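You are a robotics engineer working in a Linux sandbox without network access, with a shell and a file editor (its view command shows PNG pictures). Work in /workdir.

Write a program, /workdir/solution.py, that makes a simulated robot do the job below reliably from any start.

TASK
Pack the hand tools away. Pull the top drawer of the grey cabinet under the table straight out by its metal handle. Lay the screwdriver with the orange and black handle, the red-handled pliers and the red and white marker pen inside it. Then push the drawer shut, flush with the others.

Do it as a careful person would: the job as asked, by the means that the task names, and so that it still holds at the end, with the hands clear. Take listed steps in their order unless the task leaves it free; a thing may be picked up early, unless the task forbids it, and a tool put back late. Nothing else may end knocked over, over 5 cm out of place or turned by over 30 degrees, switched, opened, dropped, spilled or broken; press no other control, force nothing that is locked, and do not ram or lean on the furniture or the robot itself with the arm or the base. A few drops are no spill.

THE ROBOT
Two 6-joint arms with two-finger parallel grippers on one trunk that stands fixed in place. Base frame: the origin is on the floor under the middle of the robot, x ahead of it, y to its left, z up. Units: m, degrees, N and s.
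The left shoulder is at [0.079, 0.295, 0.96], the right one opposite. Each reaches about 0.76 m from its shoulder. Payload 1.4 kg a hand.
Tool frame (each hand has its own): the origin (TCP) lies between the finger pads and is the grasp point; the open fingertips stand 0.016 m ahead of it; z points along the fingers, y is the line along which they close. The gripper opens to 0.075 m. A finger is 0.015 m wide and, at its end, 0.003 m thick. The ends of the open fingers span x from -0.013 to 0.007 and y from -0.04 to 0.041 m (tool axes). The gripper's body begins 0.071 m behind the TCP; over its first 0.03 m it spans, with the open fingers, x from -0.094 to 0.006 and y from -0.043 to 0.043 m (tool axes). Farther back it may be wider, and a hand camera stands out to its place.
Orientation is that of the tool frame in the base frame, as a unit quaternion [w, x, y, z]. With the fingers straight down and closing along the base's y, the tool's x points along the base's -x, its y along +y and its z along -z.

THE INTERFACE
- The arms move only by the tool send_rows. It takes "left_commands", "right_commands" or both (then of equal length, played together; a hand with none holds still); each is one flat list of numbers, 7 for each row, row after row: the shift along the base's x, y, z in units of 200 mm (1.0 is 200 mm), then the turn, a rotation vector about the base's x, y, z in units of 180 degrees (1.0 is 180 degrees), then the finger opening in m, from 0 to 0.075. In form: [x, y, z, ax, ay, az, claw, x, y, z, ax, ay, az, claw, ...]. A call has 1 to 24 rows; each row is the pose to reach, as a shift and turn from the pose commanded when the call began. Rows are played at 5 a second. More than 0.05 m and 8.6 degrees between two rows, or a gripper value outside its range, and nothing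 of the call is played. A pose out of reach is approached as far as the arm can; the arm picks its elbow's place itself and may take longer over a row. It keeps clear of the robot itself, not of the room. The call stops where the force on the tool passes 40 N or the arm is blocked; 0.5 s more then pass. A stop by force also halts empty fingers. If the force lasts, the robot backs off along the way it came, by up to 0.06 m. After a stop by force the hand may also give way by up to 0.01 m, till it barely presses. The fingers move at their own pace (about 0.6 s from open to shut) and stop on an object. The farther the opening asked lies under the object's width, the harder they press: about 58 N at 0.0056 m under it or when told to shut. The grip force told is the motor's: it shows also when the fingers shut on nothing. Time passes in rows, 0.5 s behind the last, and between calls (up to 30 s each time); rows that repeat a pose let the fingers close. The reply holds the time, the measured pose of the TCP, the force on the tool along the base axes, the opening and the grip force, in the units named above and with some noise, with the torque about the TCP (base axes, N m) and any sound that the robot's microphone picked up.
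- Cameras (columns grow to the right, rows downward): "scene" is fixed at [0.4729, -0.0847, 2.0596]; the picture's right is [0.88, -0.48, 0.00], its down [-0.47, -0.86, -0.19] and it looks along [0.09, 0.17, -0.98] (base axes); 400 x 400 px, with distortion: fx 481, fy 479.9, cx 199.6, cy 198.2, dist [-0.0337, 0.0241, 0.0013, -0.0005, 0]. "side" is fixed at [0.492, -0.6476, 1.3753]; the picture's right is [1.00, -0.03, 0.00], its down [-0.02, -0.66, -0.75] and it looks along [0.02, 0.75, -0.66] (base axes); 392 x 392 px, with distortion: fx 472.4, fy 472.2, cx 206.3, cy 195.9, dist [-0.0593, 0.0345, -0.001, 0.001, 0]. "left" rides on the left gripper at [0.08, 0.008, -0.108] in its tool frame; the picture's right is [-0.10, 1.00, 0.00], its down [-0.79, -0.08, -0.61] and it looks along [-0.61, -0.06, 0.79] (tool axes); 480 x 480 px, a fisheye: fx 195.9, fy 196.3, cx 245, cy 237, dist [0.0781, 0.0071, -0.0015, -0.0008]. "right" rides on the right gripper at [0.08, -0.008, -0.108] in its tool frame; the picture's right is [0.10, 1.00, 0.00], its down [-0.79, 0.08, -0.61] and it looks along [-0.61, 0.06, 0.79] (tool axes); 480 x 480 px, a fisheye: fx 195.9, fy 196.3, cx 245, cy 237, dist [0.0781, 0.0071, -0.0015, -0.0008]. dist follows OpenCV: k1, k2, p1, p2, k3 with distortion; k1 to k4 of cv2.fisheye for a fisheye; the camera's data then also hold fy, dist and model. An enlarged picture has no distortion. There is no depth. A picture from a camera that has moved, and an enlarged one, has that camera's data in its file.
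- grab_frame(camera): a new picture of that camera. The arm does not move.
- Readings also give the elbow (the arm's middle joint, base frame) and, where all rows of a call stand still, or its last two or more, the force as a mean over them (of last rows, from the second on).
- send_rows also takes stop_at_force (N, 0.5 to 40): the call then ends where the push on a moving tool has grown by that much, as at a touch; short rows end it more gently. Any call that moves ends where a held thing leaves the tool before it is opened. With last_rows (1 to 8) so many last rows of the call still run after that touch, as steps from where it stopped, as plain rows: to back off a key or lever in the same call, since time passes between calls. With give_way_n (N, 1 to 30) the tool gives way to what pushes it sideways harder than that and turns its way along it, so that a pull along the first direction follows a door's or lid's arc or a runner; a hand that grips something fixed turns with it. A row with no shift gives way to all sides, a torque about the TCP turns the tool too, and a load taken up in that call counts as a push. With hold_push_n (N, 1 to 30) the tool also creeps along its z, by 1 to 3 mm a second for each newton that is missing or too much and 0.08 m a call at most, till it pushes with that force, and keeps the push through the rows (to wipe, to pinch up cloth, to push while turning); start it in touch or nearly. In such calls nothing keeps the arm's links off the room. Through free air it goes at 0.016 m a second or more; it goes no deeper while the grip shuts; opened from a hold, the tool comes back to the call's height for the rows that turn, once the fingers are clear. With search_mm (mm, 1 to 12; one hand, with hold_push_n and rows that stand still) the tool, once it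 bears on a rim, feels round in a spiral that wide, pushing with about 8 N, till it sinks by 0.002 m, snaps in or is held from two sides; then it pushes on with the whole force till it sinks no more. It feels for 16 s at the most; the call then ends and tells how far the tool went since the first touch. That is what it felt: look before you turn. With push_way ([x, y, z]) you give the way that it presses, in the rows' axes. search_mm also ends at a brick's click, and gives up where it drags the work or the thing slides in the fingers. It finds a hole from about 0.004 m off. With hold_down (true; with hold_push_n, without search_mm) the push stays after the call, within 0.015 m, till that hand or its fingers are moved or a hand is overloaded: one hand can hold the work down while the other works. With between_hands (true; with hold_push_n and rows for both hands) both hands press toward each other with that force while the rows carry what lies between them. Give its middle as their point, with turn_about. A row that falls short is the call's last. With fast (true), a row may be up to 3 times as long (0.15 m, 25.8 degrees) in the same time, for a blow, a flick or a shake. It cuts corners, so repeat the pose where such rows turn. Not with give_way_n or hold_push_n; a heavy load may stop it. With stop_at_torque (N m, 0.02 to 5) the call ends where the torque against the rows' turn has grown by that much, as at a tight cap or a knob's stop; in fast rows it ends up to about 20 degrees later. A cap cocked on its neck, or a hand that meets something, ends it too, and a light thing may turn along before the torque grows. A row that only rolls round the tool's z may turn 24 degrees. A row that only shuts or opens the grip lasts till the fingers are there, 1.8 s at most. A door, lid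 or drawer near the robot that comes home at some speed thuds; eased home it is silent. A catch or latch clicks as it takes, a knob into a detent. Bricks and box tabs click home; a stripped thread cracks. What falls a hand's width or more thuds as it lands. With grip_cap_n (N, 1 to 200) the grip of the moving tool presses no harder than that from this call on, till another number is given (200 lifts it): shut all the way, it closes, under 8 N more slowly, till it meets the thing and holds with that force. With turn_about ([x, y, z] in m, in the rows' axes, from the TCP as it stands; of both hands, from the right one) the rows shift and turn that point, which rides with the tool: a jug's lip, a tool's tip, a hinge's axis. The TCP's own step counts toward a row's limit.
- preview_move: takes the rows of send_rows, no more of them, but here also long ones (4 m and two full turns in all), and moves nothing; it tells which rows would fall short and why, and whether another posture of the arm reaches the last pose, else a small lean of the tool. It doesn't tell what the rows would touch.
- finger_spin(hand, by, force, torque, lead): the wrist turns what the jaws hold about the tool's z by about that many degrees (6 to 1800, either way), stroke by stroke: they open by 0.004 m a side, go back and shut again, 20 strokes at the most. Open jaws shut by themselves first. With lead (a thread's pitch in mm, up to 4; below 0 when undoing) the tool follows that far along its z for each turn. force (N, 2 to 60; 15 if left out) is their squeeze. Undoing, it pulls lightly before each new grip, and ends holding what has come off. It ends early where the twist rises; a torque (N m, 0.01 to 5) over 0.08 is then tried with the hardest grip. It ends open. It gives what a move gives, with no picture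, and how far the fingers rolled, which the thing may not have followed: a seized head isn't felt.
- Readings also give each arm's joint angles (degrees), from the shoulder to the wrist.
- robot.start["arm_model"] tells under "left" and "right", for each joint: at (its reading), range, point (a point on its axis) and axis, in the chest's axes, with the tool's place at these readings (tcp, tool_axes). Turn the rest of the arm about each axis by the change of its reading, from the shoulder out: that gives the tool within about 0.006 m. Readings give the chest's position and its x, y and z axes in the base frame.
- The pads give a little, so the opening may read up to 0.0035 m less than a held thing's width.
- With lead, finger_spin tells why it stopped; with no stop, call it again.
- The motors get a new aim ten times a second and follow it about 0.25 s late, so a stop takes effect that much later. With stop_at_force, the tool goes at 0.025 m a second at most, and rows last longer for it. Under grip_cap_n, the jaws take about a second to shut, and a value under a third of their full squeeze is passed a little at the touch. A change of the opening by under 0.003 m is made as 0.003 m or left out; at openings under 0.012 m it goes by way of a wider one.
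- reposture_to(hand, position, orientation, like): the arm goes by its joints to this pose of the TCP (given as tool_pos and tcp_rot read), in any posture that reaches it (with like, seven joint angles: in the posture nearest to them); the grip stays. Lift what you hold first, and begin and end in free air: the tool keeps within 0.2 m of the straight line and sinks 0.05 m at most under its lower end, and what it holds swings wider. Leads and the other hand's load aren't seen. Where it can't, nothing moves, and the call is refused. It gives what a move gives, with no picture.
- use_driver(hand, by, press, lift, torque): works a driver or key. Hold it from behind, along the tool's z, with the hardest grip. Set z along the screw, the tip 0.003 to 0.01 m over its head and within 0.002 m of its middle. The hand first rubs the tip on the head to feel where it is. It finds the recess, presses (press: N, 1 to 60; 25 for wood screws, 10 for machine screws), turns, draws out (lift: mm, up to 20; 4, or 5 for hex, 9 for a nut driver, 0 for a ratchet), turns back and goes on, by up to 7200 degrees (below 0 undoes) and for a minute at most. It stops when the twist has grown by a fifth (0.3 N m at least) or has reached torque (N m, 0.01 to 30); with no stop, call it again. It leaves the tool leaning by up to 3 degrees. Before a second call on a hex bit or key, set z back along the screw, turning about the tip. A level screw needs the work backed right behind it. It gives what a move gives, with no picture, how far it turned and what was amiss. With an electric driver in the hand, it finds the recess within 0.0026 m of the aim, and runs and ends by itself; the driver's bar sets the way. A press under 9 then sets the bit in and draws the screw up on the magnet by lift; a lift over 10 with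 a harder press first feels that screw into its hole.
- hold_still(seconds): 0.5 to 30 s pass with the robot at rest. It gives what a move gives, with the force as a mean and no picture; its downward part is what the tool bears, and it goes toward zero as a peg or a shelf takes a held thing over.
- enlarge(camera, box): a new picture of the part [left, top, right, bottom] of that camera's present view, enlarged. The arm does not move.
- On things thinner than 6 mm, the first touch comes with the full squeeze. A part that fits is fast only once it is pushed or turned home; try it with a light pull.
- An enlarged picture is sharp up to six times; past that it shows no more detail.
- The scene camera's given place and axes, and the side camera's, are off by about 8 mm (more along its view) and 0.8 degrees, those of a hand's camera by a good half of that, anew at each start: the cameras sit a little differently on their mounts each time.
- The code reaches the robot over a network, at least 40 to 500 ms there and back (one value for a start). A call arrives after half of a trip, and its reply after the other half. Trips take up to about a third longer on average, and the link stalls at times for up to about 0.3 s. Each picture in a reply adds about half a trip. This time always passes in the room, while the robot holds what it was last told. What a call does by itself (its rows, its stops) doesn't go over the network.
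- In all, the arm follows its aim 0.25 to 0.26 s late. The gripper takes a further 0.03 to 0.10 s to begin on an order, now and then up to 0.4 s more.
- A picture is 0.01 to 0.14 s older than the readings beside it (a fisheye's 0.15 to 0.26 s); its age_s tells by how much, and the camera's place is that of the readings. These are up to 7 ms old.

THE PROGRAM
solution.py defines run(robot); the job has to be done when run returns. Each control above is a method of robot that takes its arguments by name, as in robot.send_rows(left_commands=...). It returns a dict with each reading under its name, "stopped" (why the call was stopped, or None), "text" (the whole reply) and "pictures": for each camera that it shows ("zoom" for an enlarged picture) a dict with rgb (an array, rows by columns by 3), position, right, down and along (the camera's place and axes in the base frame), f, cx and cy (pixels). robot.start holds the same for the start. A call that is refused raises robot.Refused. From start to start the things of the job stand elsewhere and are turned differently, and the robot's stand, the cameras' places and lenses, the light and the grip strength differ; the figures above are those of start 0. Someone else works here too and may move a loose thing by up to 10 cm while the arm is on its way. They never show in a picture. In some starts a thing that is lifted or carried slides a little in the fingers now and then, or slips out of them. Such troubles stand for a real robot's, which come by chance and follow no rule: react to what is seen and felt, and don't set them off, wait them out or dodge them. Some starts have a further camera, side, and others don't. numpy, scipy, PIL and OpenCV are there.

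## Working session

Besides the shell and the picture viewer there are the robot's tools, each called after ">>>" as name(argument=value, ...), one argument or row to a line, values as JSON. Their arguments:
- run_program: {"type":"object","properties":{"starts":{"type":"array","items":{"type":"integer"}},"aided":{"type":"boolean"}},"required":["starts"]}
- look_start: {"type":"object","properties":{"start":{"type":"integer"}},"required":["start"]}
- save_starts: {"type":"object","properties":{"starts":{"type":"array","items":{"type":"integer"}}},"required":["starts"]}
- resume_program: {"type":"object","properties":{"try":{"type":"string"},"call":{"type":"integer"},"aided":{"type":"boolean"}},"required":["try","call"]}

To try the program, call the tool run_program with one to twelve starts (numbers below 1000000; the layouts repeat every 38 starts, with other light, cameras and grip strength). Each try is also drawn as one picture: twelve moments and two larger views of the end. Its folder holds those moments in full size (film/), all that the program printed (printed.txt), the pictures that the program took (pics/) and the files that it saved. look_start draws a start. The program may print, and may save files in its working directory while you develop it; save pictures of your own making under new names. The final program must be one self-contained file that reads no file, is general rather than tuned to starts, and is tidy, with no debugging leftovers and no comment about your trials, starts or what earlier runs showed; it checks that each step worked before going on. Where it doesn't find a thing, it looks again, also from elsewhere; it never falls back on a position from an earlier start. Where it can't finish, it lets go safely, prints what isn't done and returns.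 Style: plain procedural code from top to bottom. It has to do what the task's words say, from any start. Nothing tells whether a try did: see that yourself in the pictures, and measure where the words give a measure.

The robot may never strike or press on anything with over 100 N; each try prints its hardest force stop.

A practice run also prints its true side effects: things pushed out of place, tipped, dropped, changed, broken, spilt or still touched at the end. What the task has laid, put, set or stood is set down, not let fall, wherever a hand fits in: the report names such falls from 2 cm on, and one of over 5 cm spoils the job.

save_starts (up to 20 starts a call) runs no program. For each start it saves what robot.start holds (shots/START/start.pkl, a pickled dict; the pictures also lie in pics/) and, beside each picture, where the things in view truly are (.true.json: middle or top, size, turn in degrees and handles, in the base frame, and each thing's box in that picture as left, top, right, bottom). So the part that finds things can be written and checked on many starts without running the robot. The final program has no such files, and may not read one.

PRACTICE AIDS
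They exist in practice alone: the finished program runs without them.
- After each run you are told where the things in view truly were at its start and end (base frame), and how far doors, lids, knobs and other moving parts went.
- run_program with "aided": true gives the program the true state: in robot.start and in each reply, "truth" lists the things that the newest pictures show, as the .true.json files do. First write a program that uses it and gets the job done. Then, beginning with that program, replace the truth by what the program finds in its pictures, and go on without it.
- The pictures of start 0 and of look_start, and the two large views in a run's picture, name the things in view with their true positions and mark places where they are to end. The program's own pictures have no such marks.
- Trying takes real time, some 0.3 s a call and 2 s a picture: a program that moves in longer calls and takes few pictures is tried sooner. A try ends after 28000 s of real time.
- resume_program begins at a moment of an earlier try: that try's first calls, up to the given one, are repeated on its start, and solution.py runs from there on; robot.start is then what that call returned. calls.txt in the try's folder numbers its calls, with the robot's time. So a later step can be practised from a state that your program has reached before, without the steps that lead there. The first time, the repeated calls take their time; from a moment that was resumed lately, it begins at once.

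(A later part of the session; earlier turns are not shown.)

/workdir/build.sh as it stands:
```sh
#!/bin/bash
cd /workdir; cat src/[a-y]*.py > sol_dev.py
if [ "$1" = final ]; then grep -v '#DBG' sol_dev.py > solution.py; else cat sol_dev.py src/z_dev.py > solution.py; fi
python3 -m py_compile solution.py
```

>>> run_program(
  starts=[416,417,418,419,420,421,422,423,424,425,426,427],
)

```text
start 416: the program ran to its end; ended at 448 s after 191 calls; force stops 0; side effects: none; picture: runs/057_start416/film.png
truly, at the start (base frame, m): top drawer middle [0.585, 0.203, 0.537], slid to 0.0 (shut 0.0, open 0.315); cross screwdriver middle [0.381, 0.487, 0.775], turned 161.0 degrees; pliers middle [0.612, 0.613, 0.768], turned -138.0 degrees; marker pen middle [0.612, 0.109, 0.769], turned -103.0 degrees; parts brush middle [0.559, 0.474, 0.768], turned -37.0 degrees; scorched armature middle [0.401, 0.658, 0.768], turned -53.0 degrees; rear wheelset middle [0.454, 0.66, 0.769], turned -70.0 degrees; split tyre middle [0.382, 0.686, 0.767], turned -45.0 degrees; parts tray middle [0.421, 0.675, 0.767], turned -45.0 degrees; sponge middle [0.7, 0.361, 0.776]
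truly, at the end (base frame, m): top drawer middle [0.585, 0.203, 0.537], slid to -0.0 (shut 0.0, open 0.315); cross screwdriver middle [0.671, 0.225, 0.531], turned 34.0 degrees; pliers middle [0.616, 0.28, 0.523], turned -136.0 degrees; marker pen middle [0.553, 0.28, 0.523], turned 59.0 degrees; parts box lid middle [0.235, 0.869, 0.786], turned to 6.8 degrees (shut 0.0, open 172.0); parts box middle [0.235, 0.867, 0.77], turned -45.0 degrees; parts tray middle [0.421, 0.675, 0.767], turned -45.0 degrees; rear wheelset middle [0.454, 0.66, 0.769], turned -70.0 degrees
truly, parts that move: top drawer slides from 0 (shut) to 315 (open) mm: 0 at the start, 0 to 304 on the way, -0 at the end; parts box lid turns from 0 (shut) to 172 (open) degrees: 6.8 at the start, 6.8 to 6.8 on the way, 6.8 at the end; second drawer slides from 0 (shut) to 315 (open) mm: 0 at the start, 0 to 0 on the way, 0 at the end; third drawer slides from 0 (shut) to 315 (open) mm: 0 at the start, 0 to 0 on the way, 0 at the end; fourth drawer slides from 0 (shut) to 315 (open) mm: 0 at the start, 0 to 0 on the way, 0 at the end; armature tester button slides from 0 (shut) to 3 (open) mm: -0 at the start, -0 to -0 on the way, -0 at the end; gauss meter button slides from 0 (shut) to 3 (open) mm: -0 at the start, -0 to -0 on the way, -0 at the end; cleaner start button slides from 0 (shut) to 3 (open) mm: -0 at the start, -0 to -0 on the way, -0 at the end
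The three tools are in the drawer, and it is shut.

start 417: the program ran to its end; ended at 430 s after 189 calls; force stops 0; side effects: none; picture: runs/057_start417/film.png
truly, at the start (base frame, m): top drawer middle [0.515, 0.133, 0.537], slid to 0.0 (shut 0.0, open 0.315); cross screwdriver middle [0.288, 0.3, 0.775], turned -52.0 degrees; pliers middle [0.576, 0.446, 0.768], turned 139.0 degrees; marker pen middle [0.587, 0.025, 0.769], turned 85.0 degrees; parts brush middle [0.488, 0.403, 0.768], turned -37.0 degrees; sponge middle [0.629, 0.29, 0.776]
truly, at the end (base frame, m): top drawer middle [0.515, 0.133, 0.537], slid to -0.0 (shut 0.0, open 0.315); cross screwdriver middle [0.596, 0.142, 0.531], turned 45.0 degrees; pliers middle [0.542, 0.22, 0.523], turned -137.0 degrees; marker pen middle [0.529, 0.138, 0.525], turned 28.0 degrees; parts box latch middle [0.138, 0.774, 0.782], turned to 13.0 degrees (shut 0.0, open 110.0); parts box lid middle [0.164, 0.798, 0.786], turned to 6.8 degrees (shut 0.0, open 172.0); parts box middle [0.164, 0.797, 0.77], turned -45.0 degrees; parts tray middle [0.35, 0.605, 0.767], turned -45.0 degrees; rear wheelset middle [0.384, 0.589, 0.769], turned -70.0 degrees; gauss meter middle [0.438, 0.764, 0.772], turned -45.0 degrees; throttle plunger middle [-0.034, 0.984, 0.81], slid to -0.0 (shut 0.0, open 0.013)
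truly, parts that move: top drawer slides from 0 (shut) to 315 (open) mm: 0 at the start, 0 to 299.2 on the way, -0 at the end; parts box latch turns from 0 (shut) to 110 (open) degrees: 13 at the start, 13 to 13 on the way, 13 at the end; parts box lid turns from 0 (shut) to 172 (open) degrees: 6.8 at the start, 6.8 to 6.8 on the way, 6.8 at the end; gauss meter button slides from 0 (shut) to 3 (open) mm: -0 at the start, -0 to -0 on the way, -0 at the end; throttle plunger slides from 0 (shut) to 13 (open) mm: -0 at the start, -0 to -0 on the way, -0 at the end; second drawer slides from 0 (shut) to 315 (open) mm: 0 at the start, 0 to 0 on the way, 0 at the end; third drawer slides from 0 (shut) to 315 (open) mm: 0 at the start, 0 to 0 on the way, 0 at the end; fourth drawer slides from 0 (shut) to 315 (open) mm: 0 at the start, 0 to 0 on the way, 0 at the end
The three tools are in the drawer, and it is shut.

start 418: the program ran to its end; ended at 478 s after 228 calls; force stops 0; side effects: none; picture: runs/057_start418/film.png
truly, at the start (base frame, m): top drawer middle [0.621, 0.168, 0.537], slid to 0.0 (shut 0.0, open 0.315); cross screwdriver middle [0.522, 0.294, 0.775], turned 21.0 degrees; pliers middle [0.706, 0.523, 0.768], turned -85.0 degrees; marker pen middle [0.738, 0.085, 0.769], turned -4.0 degrees; parts brush middle [0.594, 0.439, 0.768], turned -37.0 degrees
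truly, at the end (base frame, m): top drawer middle [0.621, 0.168, 0.537], slid to 0.0 (shut 0.0, open 0.315); cross screwdriver middle [0.621, 0.257, 0.531], turned 51.0 degrees; pliers middle [0.687, 0.205, 0.523], turned -146.0 degrees; marker pen middle [0.631, 0.204, 0.525], turned 60.0 degrees; parts box latch middle [0.244, 0.81, 0.782], turned to 13.0 degrees (shut 0.0, open 110.0); parts box lid middle [0.27, 0.834, 0.786], turned to 6.8 degrees (shut 0.0, open 172.0); motor end bell middle [0.237, 0.847, 0.773], turned -42.0 degrees; brush holder middle [0.312, 0.801, 0.769], turned -45.0 degrees; parts box middle [0.27, 0.832, 0.77], turned -45.0 degrees; slot car chassis middle [0.283, 0.828, 0.771], turned -45.0 degrees; slot car chassis middle [0.291, 0.835, 0.771], turned -45.0 degrees; body clip middle [0.319, 0.815, 0.769], turned -45.0 degrees; slot car chassis middle [0.298, 0.842, 0.771], turned -45.0 degrees; parts tray middle [0.456, 0.64, 0.767], turned -45.0 degrees; rear wheelset middle [0.489, 0.625, 0.769], turned -70.0 degrees
truly, parts that move: top drawer slides from 0 (shut) to 315 (open) mm: 0 at the start, 0 to 285.9 on the way, 0 at the end; parts box latch turns from 0 (shut) to 110 (open) degrees: 13 at the start, 13 to 13 on the way, 13 at the end; parts box lid turns from 0 (shut) to 172 (open) degrees: 6.8 at the start, 6.8 to 6.8 on the way, 6.8 at the end; second drawer slides from 0 (shut) to 315 (open) mm: 0 at the start, 0 to 0 on the way, 0 at the end; third drawer slides from 0 (shut) to 315 (open) mm: 0 at the start, 0 to 0 on the way, 0 at the end; fourth drawer slides from 0 (shut) to 315 (open) mm: 0 at the start, 0 to 0 on the way, 0 at the end; armature tester button slides from 0 (shut) to 3 (open) mm: -0 at the start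, -0 to -0 on the way, -0 at the end; bench scale tare button slides from 0 (shut) to 2 (open) mm: -0 at the start, -0 to -0 on the way, -0 at the end
The three tools are in the drawer, and it is shut.

start 419: the program ran to its end; ended at 475 s after 214 calls; force stops 0; side effects: none; picture: runs/057_start419/film.png
truly, at the start (base frame, m): top drawer middle [0.585, 0.133, 0.537], slid to 0.0 (shut 0.0, open 0.315); cross screwdriver middle [0.299, 0.315, 0.775], turned -56.0 degrees; pliers middle [0.701, 0.496, 0.768], turned 157.0 degrees; marker pen middle [0.634, 0.09, 0.769], turned 137.0 degrees; parts brush middle [0.558, 0.403, 0.768], turned -37.0 degrees
truly, at the end (base frame, m): top drawer middle [0.585, 0.133, 0.537], slid to 0.0001 (shut 0.0, open 0.315); cross screwdriver middle [0.62, 0.214, 0.531], turned 48.0 degrees; pliers middle [0.673, 0.182, 0.523], turned -151.0 degrees; marker pen middle [0.628, 0.097, 0.527], turned 35.0 degrees; parts box latch middle [0.208, 0.774, 0.782], turned to 13.0 degrees (shut 0.0, open 110.0); parts box lid middle [0.235, 0.798, 0.786], turned to 6.8 degrees (shut 0.0, open 172.0); motor end bell middle [0.202, 0.812, 0.773], turned -42.0 degrees; brush holder middle [0.277, 0.766, 0.769], turned -45.0 degrees; slot car chassis middle [0.248, 0.793, 0.771], turned -45.0 degrees; parts box middle [0.235, 0.797, 0.77], turned -45.0 degrees; slot car chassis middle [0.256, 0.799, 0.771], turned -45.0 degrees; body clip middle [0.284, 0.78, 0.769], turned -45.0 degrees; slot car chassis middle [0.263, 0.806, 0.771], turned -45.0 degrees; parts tray middle [0.42, 0.605, 0.767], turned -45.0 degrees; rear wheelset middle [0.454, 0.59, 0.769], turned -70.0 degrees; throttle plunger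 middle [0.036, 0.984, 0.81], slid to -0.0 (shut 0.0, open 0.013)
truly, parts that move: top drawer slides from 0 (shut) to 315 (open) mm: 0 at the start, 0 to 300.2 on the way, 0.1 at the end; parts box latch turns from 0 (shut) to 110 (open) degrees: 13 at the start, 13 to 13 on the way, 13 at the end; parts box lid turns from 0 (shut) to 172 (open) degrees: 6.8 at the start, 6.8 to 6.8 on the way, 6.8 at the end; second drawer slides from 0 (shut) to 315 (open) mm: 0 at the start, 0 to 0 on the way, 0 at the end; third drawer slides from 0 (shut) to 315 (open) mm: 0 at the start, 0 to 0 on the way, 0 at the end; armature tester button slides from 0 (shut) to 3 (open) mm: -0 at the start, -0 to -0 on the way, -0 at the end; gauss meter button slides from 0 (shut) to 3 (open) mm: -0 at the start, -0 to -0 on the way, -0 at the end; fourth drawer slides from 0 (shut) to 315 (open) mm: 0 at the start, 0 to 0 on the way, 0 at the end
Trouble: the pliers slipped out of the fingers.
The three tools are in the drawer, and it is shut.

start 420: the program ran to its end; ended at 384 s after 178 calls; force stops 0; side effects: none; picture: runs/057_start420/film.png
truly, at the start (base frame, m): top drawer middle [0.585, 0.133, 0.537], slid to 0.0 (shut 0.0, open 0.315); cross screwdriver middle [0.451, 0.277, 0.775], turned -38.0 degrees; pliers middle [0.689, 0.5, 0.768], turned 131.0 degrees; marker pen middle [0.622, 0.222, 0.769], turned -21.0 degrees; parts brush middle [0.558, 0.403, 0.768], turned -37.0 degrees; scorched armature middle [0.401, 0.588, 0.768], turned -53.0 degrees; rear wheelset middle [0.454, 0.59, 0.769], turned -70.0 degrees; split tyre middle [0.382, 0.615, 0.767], turned -45.0 degrees; parts tray middle [0.42, 0.605, 0.767], turned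 -45.0 degrees
truly, at the end (base frame, m): top drawer middle [0.585, 0.133, 0.537], slid to -0.0 (shut 0.0, open 0.315); cross screwdriver middle [0.598, 0.222, 0.531], turned 45.0 degrees; pliers middle [0.645, 0.152, 0.523], turned 63.0 degrees; marker pen middle [0.63, 0.227, 0.525], turned 48.0 degrees; parts box latch middle [0.208, 0.774, 0.782], turned to 13.0 degrees (shut 0.0, open 110.0); parts box lid middle [0.235, 0.798, 0.786], turned to 6.8 degrees (shut 0.0, open 172.0); slot car chassis middle [0.248, 0.793, 0.771], turned -45.0 degrees; parts box middle [0.235, 0.797, 0.77], turned -45.0 degrees; slot car chassis middle [0.256, 0.799, 0.771], turned -45.0 degrees; body clip middle [0.284, 0.78, 0.769], turned -45.0 degrees; parts tray middle [0.42, 0.605, 0.767], turned -45.0 degrees; rear wheelset middle [0.454, 0.59, 0.769], turned -70.0 degrees; gauss meter button middle [0.494, 0.725, 0.787], slid to -0.0 (shut 0.0, open 0.003); throttle plunger middle [0.036, 0.984, 0.81], slid to -0.0 (shut 0.0, open 0.013)
truly, parts that move: top drawer slides from 0 (shut) to 315 (open) mm: 0 at the start, 0 to 290.3 on the way, -0 at the end; parts box lid turns from 0 (shut) to 172 (open) degrees: 6.8 at the start, 6.8 to 6.8 on the way, 6.8 at the end; parts box latch turns from 0 (shut) to 110 (open) degrees: 13 at the start, 13 to 13 on the way, 13 at the end; second drawer slides from 0 (shut) to 315 (open) mm: 0 at the start, 0 to 0 on the way, 0 at the end; third drawer slides from 0 (shut) to 315 (open) mm: 0 at the start, 0 to 0 on the way, 0 at the end; armature tester button slides from 0 (shut) to 3 (open) mm: -0 at the start, -0 to -0 on the way, -0 at the end; gauss meter button slides from 0 (shut) to 3 (open) mm: -0 at the start, -0 to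 -0 on the way, -0 at the end; cleaner start button slides from 0 (shut) to 3 (open) mm: -0 at the start, -0 to -0 on the way, -0 at the end
The three tools are in the drawer, and it is shut.

start 421: the program ran to its end; ended at 480 s after 227 calls; force stops 1, the hardest at 40 N; side effects: none; picture: runs/057_start421/film.png
truly, at the start (base frame, m): top drawer middle [0.621, 0.168, 0.537], slid to 0.0 (shut 0.0, open 0.315); cross screwdriver middle [0.395, 0.364, 0.775], turned -35.0 degrees; pliers middle [0.754, 0.474, 0.768], turned -49.0 degrees; marker pen middle [0.607, 0.147, 0.769], turned -14.0 degrees; parts brush middle [0.594, 0.439, 0.768], turned -37.0 degrees; scorched armature middle [0.436, 0.623, 0.768], turned -53.0 degrees; split tyre middle [0.417, 0.651, 0.767], turned -45.0 degrees; rear wheelset middle [0.489, 0.625, 0.769], turned -70.0 degrees; parts tray middle [0.456, 0.64, 0.767], turned -45.0 degrees; motor armature middle [0.465, 0.661, 0.768], turned -25.0 degrees; chipped motor magnet middle [0.437, 0.685, 0.768], turned -45.0 degrees; sponge middle [0.735, 0.326, 0.776]
truly, at the end (base frame, m): top drawer middle [0.621, 0.168, 0.537], slid to -0.0 (shut 0.0, open 0.315); cross screwdriver middle [0.639, 0.25, 0.531], turned 45.0 degrees; pliers middle [0.687, 0.189, 0.523], turned 49.0 degrees; marker pen middle [0.673, 0.247, 0.526], turned 45.0 degrees; parts box latch middle [0.244, 0.81, 0.782], turned to 13.0 degrees (shut 0.0, open 110.0); parts box lid middle [0.27, 0.834, 0.786], turned to 6.8 degrees (shut 0.0, open 172.0); brush holder middle [0.312, 0.801, 0.769], turned -45.0 degrees; slot car chassis middle [0.283, 0.828, 0.771], turned -45.0 degrees; parts box middle [0.27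, 0.832, 0.77], turned -45.0 degrees; body clip middle [0.319, 0.815, 0.769], turned -45.0 degrees; parts tray middle [0.456, 0.64, 0.767], turned -45.0 degrees; rear wheelset middle [0.489, 0.625, 0.769], turned -70.0 degrees
truly, parts that move: top drawer slides from 0 (shut) to 315 (open) mm: 0 at the start, 0 to 292.7 on the way, -0 at the end; parts box latch turns from 0 (shut) to 110 (open) degrees: 13 at the start, 13 to 13 on the way, 13 at the end; parts box lid turns from 0 (shut) to 172 (open) degrees: 6.8 at the start, 6.8 to 6.8 on the way, 6.8 at the end; second drawer slides from 0 (shut) to 315 (open) mm: 0 at the start, 0 to 0 on the way, 0 at the end; third drawer slides from 0 (shut) to 315 (open) mm: 0 at the start, 0 to 0 on the way, 0 at the end; fourth drawer slides from 0 (shut) to 315 (open) mm: 0 at the start, 0 to 0 on the way, 0 at the end; armature tester button slides from 0 (shut) to 3 (open) mm: -0 at the start, -0 to -0 on the way, -0 at the end; gauss meter button slides from 0 (shut) to 3 (open) mm: -0 at the start, -0 to -0 on the way, -0 at the end
The three tools are in the drawer, and it is shut.

start 422: the program ran to its end; ended at 470 s after 243 calls; force stops 2, the hardest at 40 N; side effects: none; picture: runs/057_start422/film.png
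truly, at the start (base frame, m): top drawer middle [0.656, 0.133, 0.537], slid to 0.0 (shut 0.0, open 0.315); cross screwdriver middle [0.323, 0.298, 0.775], turned 106.0 degrees; pliers middle [0.702, 0.476, 0.768], turned 123.0 degrees; marker pen middle [0.715, 0.035, 0.769], turned -121.0 degrees; parts brush middle [0.629, 0.403, 0.768], turned -37.0 degrees; scorched armature middle [0.472, 0.588, 0.768], turned -53.0 degrees; sponge middle [0.771, 0.29, 0.776]; cleaning rag middle [0.682, 0.156, 0.623], its own corners [[0.523, 0.148, 0.623], [0.684, 0.001, 0.624], [0.833, 0.162, 0.623], [0.672, 0.309, 0.624]], 100% lying open; rear wheelset middle [0.525, 0.59, 0.769], turned -70.0 degrees
truly, at the end (base frame, m): top drawer middle [0.656, 0.133, 0.537], slid to 0.0004 (shut 0.0, open 0.315); cross screwdriver middle [0.673, 0.223, 0.531], turned 59.0 degrees; pliers middle [0.77, 0.15, 0.523], turned 54.0 degrees; marker pen middle [0.723, 0.206, 0.525], turned -124.0 degrees; parts box lid middle [0.306, 0.798, 0.786], turned to 6.8 degrees (shut 0.0, open 172.0); brush holder middle [0.348, 0.766, 0.769], turned -45.0 degrees; body clip middle [0.354, 0.78, 0.769], turned -45.0 degrees; split tyre middle [0.452, 0.615, 0.767], turned -45.0 degrees; scorched armature middle [0.472, 0.588, 0.768], turned -53.0 degrees; parts tray middle [0.491, 0.605, 0.767], turned -45.0 degrees; motor armature middle [0.5, 0.626, 0.768], turned -25.0 degrees; rear wheelset middle [0.525, 0.59, 0.769], turned -70.0 degrees
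truly, parts that move: top drawer slides from 0 (shut) to 315 (open) mm: 0 at the start, 0 to 292.2 on the way, 0.4 at the end; parts box lid turns from 0 (shut) to 172 (open) degrees: 6.8 at the start, 6.8 to 6.8 on the way, 6.8 at the end; second drawer slides from 0 (shut) to 315 (open) mm: 0 at the start, 0 to 0 on the way, 0 at the end; third drawer slides from 0 (shut) to 315 (open) mm: 0 at the start, 0 to 0 on the way, 0 at the end; fourth drawer slides from 0 (shut) to 315 (open) mm: 0 at the start, 0 to 0 on the way, 0 at the end; armature tester button slides from 0 (shut) to 3 (open) mm: -0 at the start, -0 to -0 on the way, -0 at the end; parts box latch turns from 0 (shut) to 110 (open) degrees: 13 at the start, 13 to 13 on the way, 13 at the end; cleaner start button slides from 0 (shut) to 3 (open) mm: -0 at the start, -0 to -0 on the way, -0 at the end
The three tools are in the drawer, and it is shut.

start 423: the program ran to its end; ended at 393 s after 178 calls; force stops 0; side effects: none; picture: runs/057_start423/film.png
truly, at the start (base frame, m): top drawer middle [0.585, 0.133, 0.537], slid to 0.0 (shut 0.0, open 0.315); cross screwdriver middle [0.251, 0.301, 0.775], turned 162.0 degrees; pliers middle [0.582, 0.513, 0.768], turned -49.0 degrees; marker pen middle [0.67, 0.07, 0.769], turned 136.0 degrees; parts brush middle [0.559, 0.403, 0.768], turned -37.0 degrees; scorched armature middle [0.401, 0.588, 0.768], turned -53.0 degrees; sponge middle [0.7, 0.29, 0.776]; rear wheelset middle [0.454, 0.589, 0.769], turned -70.0 degrees; parts tray middle [0.421, 0.605, 0.767], turned -45.0 degrees; split tyre middle [0.382, 0.615, 0.767], turned -45.0 degrees; cleaning rag middle [0.611, 0.156, 0.623], its own corners [[0.452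, 0.147, 0.623], [0.613, 0.0, 0.624], [0.762, 0.162, 0.623], [0.601, 0.309, 0.624]], 100% lying open; motor armature middle [0.43, 0.625, 0.768], turned -25.0 degrees
truly, at the end (base frame, m): top drawer middle [0.585, 0.133, 0.537], slid to -0.0 (shut 0.0, open 0.315); cross screwdriver middle [0.611, 0.226, 0.531], turned 46.0 degrees; pliers middle [0.638, 0.136, 0.523], turned -118.0 degrees; marker pen middle [0.605, 0.162, 0.525], turned 58.0 degrees; parts tray middle [0.421, 0.605, 0.767], turned -45.0 degrees; rear wheelset middle [0.454, 0.589, 0.769], turned -70.0 degrees; throttle plunger middle [0.037, 0.984, 0.81], slid to -0.0 (shut 0.0, open 0.013)
truly, parts that move: top drawer slides from 0 (shut) to 315 (open) mm: 0 at the start, 0 to 298.1 on the way, -0 at the end; gauss meter button slides from 0 (shut) to 3 (open) mm: -0 at the start, -0 to -0 on the way, -0 at the end; throttle plunger slides from 0 (shut) to 13 (open) mm: -0 at the start, -0 to -0 on the way, -0 at the end; second drawer slides from 0 (shut) to 315 (open) mm: 0 at the start, 0 to 0 on the way, 0 at the end; third drawer slides from 0 (shut) to 315 (open) mm: 0 at the start, 0 to 0 on the way, 0 at the end; fourth drawer slides from 0 (shut) to 315 (open) mm: 0 at the start, 0 to 0 on the way, 0 at the end; fifth drawer slides from 0 (shut) to 315 (open) mm: 0 at the start, 0 to 0 on the way, 0 at the end; armature tester button slides from 0 (shut) to 3 (open) mm: -0 at the start, -0 to -0 on the way, -0 at the end
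The three tools are in the drawer, and it is shut.

start 424: the program ran to its end; ended at 537 s after 295 calls; force stops 0; side effects: none; picture: runs/057_start424/film.png
truly, at the start (base frame, m): top drawer middle [0.656, 0.062, 0.537], slid to 0.0 (shut 0.0, open 0.315); cross screwdriver middle [0.402, 0.328, 0.775], turned 30.0 degrees; pliers middle [0.707, 0.38, 0.768], turned 110.0 degrees; marker pen middle [0.602, 0.014, 0.769], turned -139.0 degrees; parts brush middle [0.629, 0.333, 0.768], turned -37.0 degrees; scorched armature middle [0.472, 0.517, 0.768], turned -53.0 degrees; rear wheelset middle [0.525, 0.519, 0.769], turned -70.0 degrees; split tyre middle [0.452, 0.545, 0.767], turned -45.0 degrees; parts tray middle [0.491, 0.534, 0.767], turned -45.0 degrees; sponge middle [0.771, 0.22, 0.776]
truly, at the end (base frame, m): top drawer middle [0.656, 0.062, 0.537], slid to 0.0002 (shut 0.0, open 0.315); cross screwdriver middle [0.737, 0.092, 0.531], turned 10.0 degrees; pliers middle [0.681, 0.129, 0.539], turned 64.0 degrees; marker pen middle [0.619, 0.035, 0.527], turned 122.0 degrees; parts box latch middle [0.279, 0.704, 0.782], turned to 13.0 degrees (shut 0.0, open 110.0); parts box lid middle [0.306, 0.728, 0.786], turned to 6.8 degrees (shut 0.0, open 172.0); motor armature middle [0.325, 0.687, 0.774], turned -107.0 degrees; parts box middle [0.305, 0.726, 0.77], turned -45.0 degrees; motor armature middle [0.331, 0.678, 0.765], turned -150.0 degrees; slot car chassis middle [0.319, 0.722, 0.771], turned -45.0 degrees; brush holder middle [0.348, 0.695, 0.769], turned -45.0 degrees; body clip middle [0.354, 0.709, 0.769], turned -45.0 degrees; throttle plunger middle [0.107, 0.914, 0.81], slid to -0.0 (shut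 0.0, open 0.013); speed controller middle [0.113, 0.919, 0.779], turned -45.0 degrees; split tyre middle [0.452, 0.545, 0.767], turned -45.0 degrees; controller lead middle [0.185, 0.936, 0.765]
truly, parts that move: top drawer slides from 0 (shut) to 315 (open) mm: 0 at the start, 0 to 305.8 on the way, 0.2 at the end; second drawer slides from 0 (shut) to 315 (open) mm: 0 at the start, 0 to 0 on the way, 0 at the end; third drawer slides from 0 (shut) to 315 (open) mm: 0 at the start, 0 to 0 on the way, 0 at the end; fourth drawer slides from 0 (shut) to 315 (open) mm: 0 at the start, 0 to 0 on the way, 0 at the end; fifth drawer slides from 0 (shut) to 315 (open) mm: 0 at the start, 0 to 0 on the way, 0 at the end; armature tester button slides from 0 (shut) to 3 (open) mm: -0 at the start, -0 to -0 on the way, -0 at the end; gauss meter button slides from 0 (shut) to 3 (open) mm: -0 at the start, -0 to -0 on the way, -0 at the end; parts box latch turns from 0 (shut) to 110 (open) degrees: 13 at the start, 13 to 13 on the way, 13 at the end
The three tools are in the drawer, and it is shut.

start 425: the program ran to its end; ended at 98 s after 39 calls; force stops 0; side effects: none; picture: runs/057_start425/film.png
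truly, at the start (base frame, m): top drawer middle [0.55, 0.168, 0.537], slid to 0.0 (shut 0.0, open 0.315); cross screwdriver middle [0.408, 0.282, 0.775], turned 160.0 degrees; pliers middle [0.57, 0.508, 0.768], turned -65.0 degrees; marker pen middle [0.513, 0.118, 0.769], turned -143.0 degrees; parts brush middle [0.523, 0.439, 0.768], turned -37.0 degrees; sponge middle [0.665, 0.326, 0.776]; scorched armature middle [0.366, 0.623, 0.768], turned -53.0 degrees
truly, at the end (base frame, m): top drawer middle [0.356, -0.026, 0.537], slid to 0.2746 (shut 0.0, open 0.315); cross screwdriver middle [0.408, 0.282, 0.775], turned 160.0 degrees; top drawer inside top [0.408, 0.026, 0.516], turned -45.0 degrees; pliers middle [0.57, 0.508, 0.768], turned -65.0 degrees; marker pen middle [0.513, 0.118, 0.769], turned -143.0 degrees; motor armature middle [0.219, 0.793, 0.774], turned -107.0 degrees; motor armature middle [0.225, 0.784, 0.765], turned -150.0 degrees; split tyre middle [0.346, 0.651, 0.767], turned -45.0 degrees; parts box lid middle [0.199, 0.834, 0.786], turned to 6.8 degrees (shut 0.0, open 172.0); scorched armature middle [0.366, 0.623, 0.768], turned -53.0 degrees; parts box middle [0.199, 0.832, 0.77], turned -45.0 degrees; chipped motor magnet middle [0.366, 0.685, 0.768], turned -45.0 degrees; parts tray middle [0.385, 0.64, 0.767], turned -45.0 degrees; motor armature middle [0.394, 0.661, 0.768], turned -25.0 degrees; rear wheelset middle [0.419, 0.625, 0.769], turned -70.0 degrees; gauss meter button middle [0.459, 0.76, 0.787], slid to -0.0 (shut 0.0, open 0.003)
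truly, parts that move: top drawer slides from 0 (shut) to 315 (open) mm: 0 at the start, 0 to 274.6 on the way, 274.6 at the end; parts box lid turns from 0 (shut) to 172 (open) degrees: 6.8 at the start, 6.8 to 6.8 on the way, 6.8 at the end; gauss meter button slides from 0 (shut) to 3 (open) mm: -0 at the start, -0 to -0 on the way, -0 at the end; second drawer slides from 0 (shut) to 315 (open) mm: 0 at the start, 0 to 0 on the way, 0 at the end; third drawer slides from 0 (shut) to 315 (open) mm: 0 at the start, 0 to 0 on the way, 0 at the end; fourth drawer slides from 0 (shut) to 315 (open) mm: 0 at the start, 0 to 0 on the way, 0 at the end
Stopped: the right arm is blocked.
Not done: packing the screwdriver, packing the pliers, packing the marker, shutting the drawer.

start 426: the program ran to its end; ended at 369 s after 176 calls; force stops 0; side effects: none; picture: runs/057_start426/film.png
truly, at the start (base frame, m): top drawer middle [0.621, 0.097, 0.537], slid to 0.0 (shut 0.0, open 0.315); cross screwdriver middle [0.432, 0.207, 0.775], turned 144.0 degrees; pliers middle [0.636, 0.451, 0.768], turned 127.0 degrees; marker pen middle [0.63, 0.002, 0.769], turned 65.0 degrees; parts brush middle [0.594, 0.368, 0.768], turned -37.0 degrees; sponge middle [0.735, 0.255, 0.776]; scorched armature middle [0.436, 0.552, 0.768], turned -53.0 degrees
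truly, at the end (base frame, m): top drawer middle [0.621, 0.097, 0.537], slid to -0.0 (shut 0.0, open 0.315); cross screwdriver middle [0.656, 0.193, 0.531], turned 54.0 degrees; pliers middle [0.7, 0.101, 0.523], turned 47.0 degrees; marker pen middle [0.692, 0.171, 0.524], turned 47.0 degrees; parts box lid middle [0.27, 0.763, 0.786], turned to 6.8 degrees (shut 0.0, open 172.0); body clip middle [0.319, 0.744, 0.769], turned -45.0 degrees; scorched armature middle [0.436, 0.552, 0.768], turned -53.0 degrees; parts tray middle [0.456, 0.569, 0.767], turned -45.0 degrees; motor armature middle [0.465, 0.59, 0.768], turned -25.0 degrees; rear wheelset middle [0.49, 0.554, 0.769], turned -70.0 degrees
truly, parts that move: top drawer slides from 0 (shut) to 315 (open) mm: 0 at the start, 0 to 294.9 on the way, -0 at the end; parts box lid turns from 0 (shut) to 172 (open) degrees: 6.8 at the start, 6.8 to 6.8 on the way, 6.8 at the end; second drawer slides from 0 (shut) to 315 (open) mm: 0 at the start, 0 to 0 on the way, 0 at the end; third drawer slides from 0 (shut) to 315 (open) mm: 0 at the start, 0 to 0 on the way, 0 at the end; fourth drawer slides from 0 (shut) to 315 (open) mm: 0 at the start, 0 to 0 on the way, 0 at the end; bench scale tare button slides from 0 (shut) to 2 (open) mm: -0 at the start, -0 to -0 on the way, -0 at the end; armature tester button slides from 0 (shut) to 3 (open) mm: -0 at the start, -0 to -0 on the way, -0 at the end; gauss meter button slides from 0 (shut) to 3 (open) mm: -0 at the start, -0 to -0 on the way, -0 at the end
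The three tools are in the drawer, and it is shut.

start 427: the program ran to its end; ended at 517 s after 232 calls; force stops 1, the hardest at 40 N; side effects: none; picture: runs/057_start427/film.png
truly, at the start (base frame, m): top drawer middle [0.585, 0.062, 0.537], slid to 0.0 (shut 0.0, open 0.315); cross screwdriver middle [0.355, 0.181, 0.775], turned -177.0 degrees; pliers middle [0.735, 0.375, 0.768], turned 123.0 degrees; marker pen middle [0.528, 0.042, 0.769], turned -94.0 degrees; parts brush middle [0.559, 0.332, 0.768], turned -37.0 degrees; scorched armature middle [0.401, 0.517, 0.768], turned -53.0 degrees
truly, at the end (base frame, m): top drawer middle [0.585, 0.062, 0.537], slid to 0.0 (shut 0.0, open 0.315); cross screwdriver middle [0.612, 0.122, 0.531], turned 57.0 degrees; pliers middle [0.654, 0.08, 0.524], turned -134.0 degrees; marker pen middle [0.646, 0.136, 0.524], turned -120.0 degrees; speed controller middle [0.042, 0.919, 0.779], turned -45.0 degrees; parts tray middle [0.421, 0.534, 0.767], turned -45.0 degrees; rear wheelset middle [0.454, 0.519, 0.769], turned -70.0 degrees
truly, parts that move: top drawer slides from 0 (shut) to 315 (open) mm: 0 at the start, 0 to 288.9 on the way, 0 at the end; gauss meter button slides from 0 (shut) to 3 (open) mm: -0 at the start, -0 to -0 on the way, -0 at the end; second drawer slides from 0 (shut) to 315 (open) mm: 0 at the start, 0 to 0 on the way, 0 at the end; third drawer slides from 0 (shut) to 315 (open) mm: 0 at the start, 0 to 0 on the way, 0 at the end; fourth drawer slides from 0 (shut) to 315 (open) mm: 0 at the start, 0 to 0 on the way, 0 at the end; armature tester button slides from 0 (shut) to 3 (open) mm: -0 at the start, -0 to -0 on the way, -0 at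 the end; bench scale tare button slides from 0 (shut) to 2 (open) mm: -0 at the start, -0 to -0 on the way, -0 at the end; cleaner start button slides from 0 (shut) to 3 (open) mm: -0 at the start, -0 to -0 on the way, -0 at the end
The three tools are in the drawer, and it is shut.
```

```bash
cd /workdir && ls runs/057_start425 runs/057_start425/*/ | head -50; cat runs/057_start425/calls.txt | cut -c1-330
```

```text
runs/057_start425:
calls.txt
film
film.png
pics
printed.txt
solution.py

runs/057_start425/film/:
00_0s.png
01_11s.png
02_18s.png
03_27s.png
04_34s.png
05_48s.png
06_54s.png
07_69s.png
08_74s.png
09_81s.png
10_97s.png
11_98s.png

runs/057_start425/pics/:
000_left.json
000_left.png
000_right.json
000_right.png
000_scene.json
000_scene.png
000_side.json
000_side.png
004_scene.json
004_scene.png
009_right.json
009_right.png
013_right.json
013_right.png
017_right.json
017_right.png
1 4.3 s send_rows
2 10.6 s send_rows
3 10.8 s grab_frame
4 17.9 s send_rows
5 19.2 s send_rows
6 20.4 s hold_still
7 20.6 s grab_frame
8 27.2 s send_rows
9 28.4 s hold_still
10 28.6 s grab_frame
11 33.9 s send_rows
12 35.1 s hold_still
13 35.3 s grab_frame
14 42.4 s send_rows
15 43.3 s send_rows
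16 47.6 s send_rows
17 49.7 s send_rows
18 51.8 s send_rows
19 54.0 s send_rows
20 56.1 s send_rows
21 58.5 s send_rows
22 60.0 s send_rows
23 61.0 s send_rows
24 64.3 s send_rows
25 68.6 s send_rows
26 70.7 s send_rows
27 72.2 s send_rows
28 73.7 s send_rows
29 77.2 s send_rows
30 81.5 s send_rows
31 83.6 s send_rows
32 85.0 s send_rows
33 86.0 s send_rows
34 86.9 s send_rows
35 87.9 s send_rows
36 89.4 s send_rows
37 90.9 s send_rows
38 97.0 s send_rows
39 98.1 s send_rows
```

View /workdir/runs/057_start425/film.png

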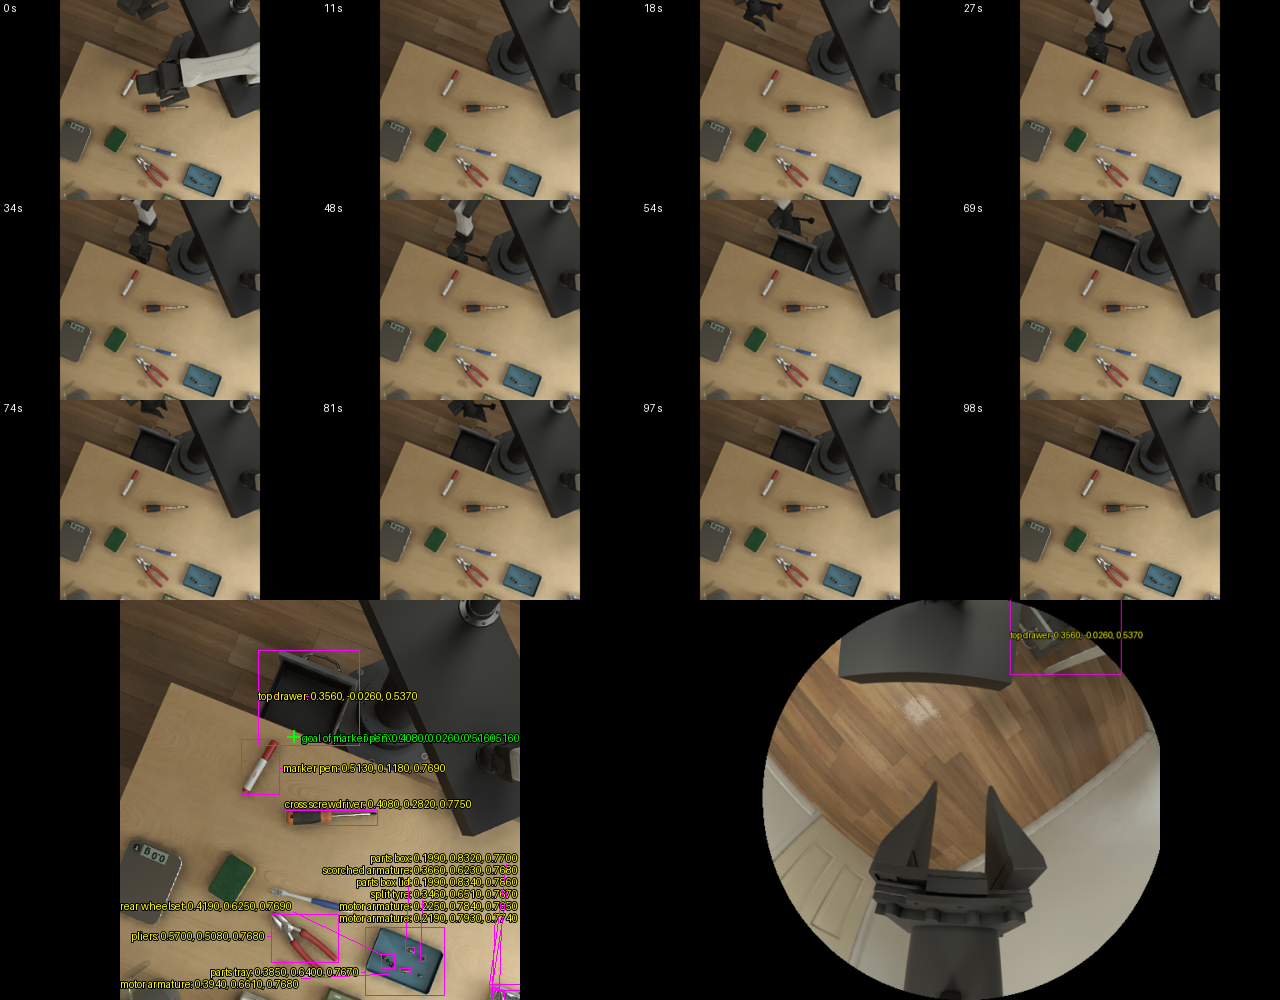

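```bash
cd /workdir && ./build.sh; cat cl.sh lg.sh
```

```text
#!/bin/bash
# cl.sh run start from to : per-call lines
awk -v a=$3 -v b=$4 '/^      \.[0-9]/{n=substr($1,2)+0;p=(n>=a&&n<=b);if(p)printf "\n%s",$0;next} /inhand/{if(p)printf " %s",$0}END{print ""}' runs/$1_start$2/log.txt | sed 's/\([0-9]\)\.[0-9]\?\([] ]\)/\1\2/g; s/  */ /g; s/\[ /[/g; s/ \]/]/g; s/ t[0-9]* / /; s/\. inhand/ih/'
#!/bin/bash
# lg.sh run start.. : short log
r=$1; shift
for s in "$@"; do echo "== $s $(cat runs/${r}_start$s/printed.txt | grep -v 'three tools')"; grep -v '^      \.\|find_mount\|find_table_edge\|pack_tool\|^  \|Traceback\|^cpu' runs/${r}_start$s/log.txt | sed 's/find_tool //;s/^[0-9]* plan_transfer/  /;s/0\.760,//;s/0\.516,//;s/lay_down/lay/;s/find_cabinet (<[^>]*>/cab (/;s/\([^0-9]\)0\./\1./g;s/goal//;s/ERR//;s/left/L/;s/right/R/;s/^[0-9]* feel_down/  fd/;s/^[0-9]* pick_up/  pick/' | awk '/^  /{printf "%s",$0;next}{printf "\n%s",$0}END{print ""}' | sed 's/  */ /g' | cut -c1-220; done
```

>>> run_program(
  starts=[425],
  aided=true,
)

```text
start 425: the program ran to its end; ended at 95 s after 38 calls; force stops 0; side effects: none; picture: runs/058_start425/film.png
truly, at the start (base frame, m): top drawer middle [0.55, 0.168, 0.537], slid to 0.0 (shut 0.0, open 0.315); cross screwdriver middle [0.408, 0.282, 0.775], turned 160.0 degrees; pliers middle [0.57, 0.508, 0.768], turned -65.0 degrees; marker pen middle [0.513, 0.118, 0.769], turned -143.0 degrees; parts brush middle [0.523, 0.439, 0.768], turned -37.0 degrees; sponge middle [0.665, 0.326, 0.776]; scorched armature middle [0.366, 0.623, 0.768], turned -53.0 degrees
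truly, at the end (base frame, m): top drawer middle [0.361, -0.021, 0.537], slid to 0.2672 (shut 0.0, open 0.315); cross screwdriver middle [0.408, 0.282, 0.775], turned 160.0 degrees; top drawer inside top [0.413, 0.031, 0.516], turned -45.0 degrees; pliers middle [0.57, 0.508, 0.768], turned -65.0 degrees; marker pen middle [0.513, 0.118, 0.769], turned -143.0 degrees; motor armature middle [0.219, 0.793, 0.774], turned -107.0 degrees; motor armature middle [0.225, 0.784, 0.765], turned -150.0 degrees; split tyre middle [0.346, 0.651, 0.767], turned -45.0 degrees; parts box lid middle [0.199, 0.834, 0.786], turned to 6.8 degrees (shut 0.0, open 172.0); scorched armature middle [0.366, 0.623, 0.768], turned -53.0 degrees; parts box middle [0.199, 0.832, 0.77], turned -45.0 degrees; chipped motor magnet middle [0.366, 0.685, 0.768], turned -45.0 degrees; parts tray middle [0.385, 0.64, 0.767], turned -45.0 degrees; motor armature middle [0.394, 0.661, 0.768], turned -25.0 degrees; rear wheelset middle [0.419, 0.625, 0.769], turned -70.0 degrees; gauss meter button middle [0.459, 0.76, 0.787], slid to -0.0 (shut 0.0, open 0.003)
truly, parts that move: top drawer slides from 0 (shut) to 315 (open) mm: 0 at the start, 0 to 267.2 on the way, 267.2 at the end; parts box lid turns from 0 (shut) to 172 (open) degrees: 6.8 at the start, 6.8 to 6.8 on the way, 6.8 at the end; gauss meter button slides from 0 (shut) to 3 (open) mm: -0 at the start, -0 to -0 on the way, -0 at the end; second drawer slides from 0 (shut) to 315 (open) mm: 0 at the start, 0 to 0 on the way, 0 at the end; third drawer slides from 0 (shut) to 315 (open) mm: 0 at the start, 0 to 0 on the way, 0 at the end; fourth drawer slides from 0 (shut) to 315 (open) mm: 0 at the start, 0 to 0 on the way, 0 at the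 end
Stopped: the right arm is blocked.
Not done: packing the screwdriver, packing the pliers, packing the marker, shutting the drawer.
```

```bash
cd /workdir && cp final_v5.py solution.py; grep -v '^      \.' runs/058_start425/log.txt | cut -c1-220; ./cl.sh 058 425 1 40
```

```text
3 find_table_edge (0.696 44.500 0.334) 
7 find_mount ((0.002 0.002 0.006) 0.389) 
7 find_cabinet (<0.437,0.067,0.008,-136> 0.772) ERR<-0.007,-0.008,0.008,-1>
10 find_mount ((0.001 0.002 0.007) 0.337) 
10 find_cabinet (<0.423,0.081,0.038,-136> 0.785) ERR<-0.006,-0.028,0.038,-1>
13 find_mount ((0.002 0.002 0.003) 0.295) 
13 find_cabinet (<0.423,0.082,0.040,-136> 0.778) ERR<-0.007,-0.028,0.040,-1>
!! 20 <module>/run/run/open_drawer/pull_out/slide_along stopped in row 7 (right hand): the held thing left the tool; the comma
!! 33 <module>/run/run/open_drawer/travel/follow {'right hand out of reach, approached as far as the arm can': "row 1 (
!! 34 <module>/run/run/open_drawer/travel/follow {'right hand out of reach, approached as far as the arm can': "row 1 (
!! 35 <module>/run/run/open_drawer/travel/follow {'right hand out of reach, approached as far as the arm can': "row 1 (
!! 36 <module>/run/run/let_go/park/travel/follow {'right hand out of reach, approached as far as the arm can': "row 1 (
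cpu 16 calls 38

 .1 l16 [112 591 970] lag [0 -0 1] rot [0 -0 0] F [-0 -7 -3] gap 0.0749 0 [-80 14 90 75 90 0]
 .2 r24 [59 -599 970] lag [-0 -3 1] rot [0 0 -0] F [0 -4 2] gap 0.0749 0 [-90 16 89 76 90 0]
 .4 r24 [413 -187 654] lag [5 -0 3] rot [-0 -0 0] F [0 -1 1] gap 0.0749 0 [2 57 119 -13 66 54]
 .5 r3 [363 -111 632] lag [7 -1 2] rot [-0 -0 -0] F [1 -0 2] gap 0.0749 0 [14 62 122 -24 63 60]
 .8 r6 [408 36 596] lag [1 -1 2] rot [-0 0 -0] F [0 -1 5] gap 0.0451 0 [37 82 108 -61 84 85]
 .11 r2 [386 42 619] lag [-2 -5 -7] rot [-1 1 -0] F [1 0 -4] gap 0.0451 0 [40 76 115 -61 86 87]
 .14 r5 [425 82 597] lag [2 0 6] rot [0 -0 0] F [-1 -2 4] gap 0.0451 0 [40 84 97 -54 87 87]
 .15 r1 [422 81 591] lag [2 -0 4] rot [0 -0 0] F [-2 -1 3] gap 0.0451 0 [41 84 97 -54 87 88]
 .16 r6 [423 82 593] lag [3 1 6] rot [0 -1 0] F [-1 -0 1] gap 0.0126 16 [41 85 97 -54 87 87]
 .17 r7 [373 25 585] lag [9 -1 -2] rot [-0 -3 -1] F [2 5 -7] gap 0.0129 16 [38 76 111 -44 85 84]
 .18 r7 [318 -35 576] lag [9 -4 -11] rot [-2 -3 -0] F [3 2 -14] gap 0.0129 16 [35 72 121 -38 80 80]
 .19 r8 [264 -93 570] lag [9 -3 -11] rot [-2 -3 -0] F [-2 2 -13] gap 0.0123 13 [29 72 130 -36 75 73]
 .20 r8 [210 -139 572] lag [9 10 -2] rot [-0 -0 -0] F [-0 1 -0] gap 0 3 [21 74 135 -31 70 66]
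 .21 r6 [210 -138 572] lag [-0 0 -0] rot [-0 0 0] F [-0 0 -0] gap 0.0399 0 [22 74 135 -31 70 66]
 .22 r4 [212 -154 612] lag [-2 -0 -2] rot [-0 0 0] F [-1 0 -4] gap 0.0399 0 [17 64 141 -25 70 61]
 .23 r1 [215 -163 633] lag [-1 -2 -2] rot [-0 -0 -0] F [-0 1 -4] gap 0.0451 0 [15 58 144 -21 70 59]
 .24 r6 [212 -140 575] lag [1 -1 0] rot [-0 -0 0] F [0 -0 4] gap 0.0451 0 [21 73 135 -30 70 65]
 .25 r6 [213 -140 575] lag [2 -0 0] rot [-0 -0 -0] F [0 -0 2] gap 0 0 [21 73 135 -30 70 65]
 .26 r6 [213 -140 575] lag [2 -0 0] rot [-0 -0 -0] F [0 -0 2] gap 0.0399 0 [21 73 135 -30 70 65]
 .27 r4 [212 -155 613] lag [-3 -0 -3] rot [-0 0 -0] F [-0 0 -4] gap 0.0399 0 [17 63 141 -24 70 61]
 .28 r1 [216 -161 637] lag [-1 1 -3] rot [-0 -0 -0] F [0 0 -4] gap 0.0451 0 [15 57 144 -20 70 59]
 .29 r6 [212 -141 575] lag [1 -1 0] rot [-0 -0 0] F [0 -2 3] gap 0.0451 0 [21 73 135 -30 70 65]
 .30 r6 [213 -140 575] lag [2 -1 0] rot [-0 -0 -0] F [-0 -0 1] gap 0.0007 0 [21 73 135 -30 70 65]
 .31 r6 [213 -140 574] lag [2 -1 -0] rot [-0 -0 -0] F [0 -0 1] gap 0.0395 0 [21 73 135 -30 70 65]
 .32 r4 [213 -155 613] lag [-1 -0 -3] rot [-0 0 -0] F [-0 1 -3] gap 0.0395 0 [17 63 141 -24 70 61]
 .33 r1 [219 -163 640] lag [0 1 -4] rot [-0 -0 -0] F [0 0 -2] gap 0.0444 0 [14 56 144 -19 70 58]
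 .34 r1 [219 -163 640] lag [0 1 -4] rot [-0 -0 -0] F [-0 0 -1] gap 0.0444 0 [14 56 144 -19 70 58]
 .35 r1 [219 -163 640] lag [0 1 -4] rot [-0 -0 -0] F [0 0 -2] gap 0.0444 0 [14 56 144 -19 70 58]
 .36 r24 [218 -163 641] lag [130 432 -314] rot [20 -1 43] F [-0 0 -4] gap 0.0444 0 [14 56 144 -19 70 58]
 .37 r24 [118 -588 937] lag [2 4 -3] rot [1 0 0] F [0 -0 -2] gap 0.0444 0 [-81 16 96 69 88 5]
 .38 r2 [64 -594 966] lag [4 2 -2] rot [0 -0 0] F [0 -2 0] gap 0.0444 0 [-89 15 91 75 90 0]
```

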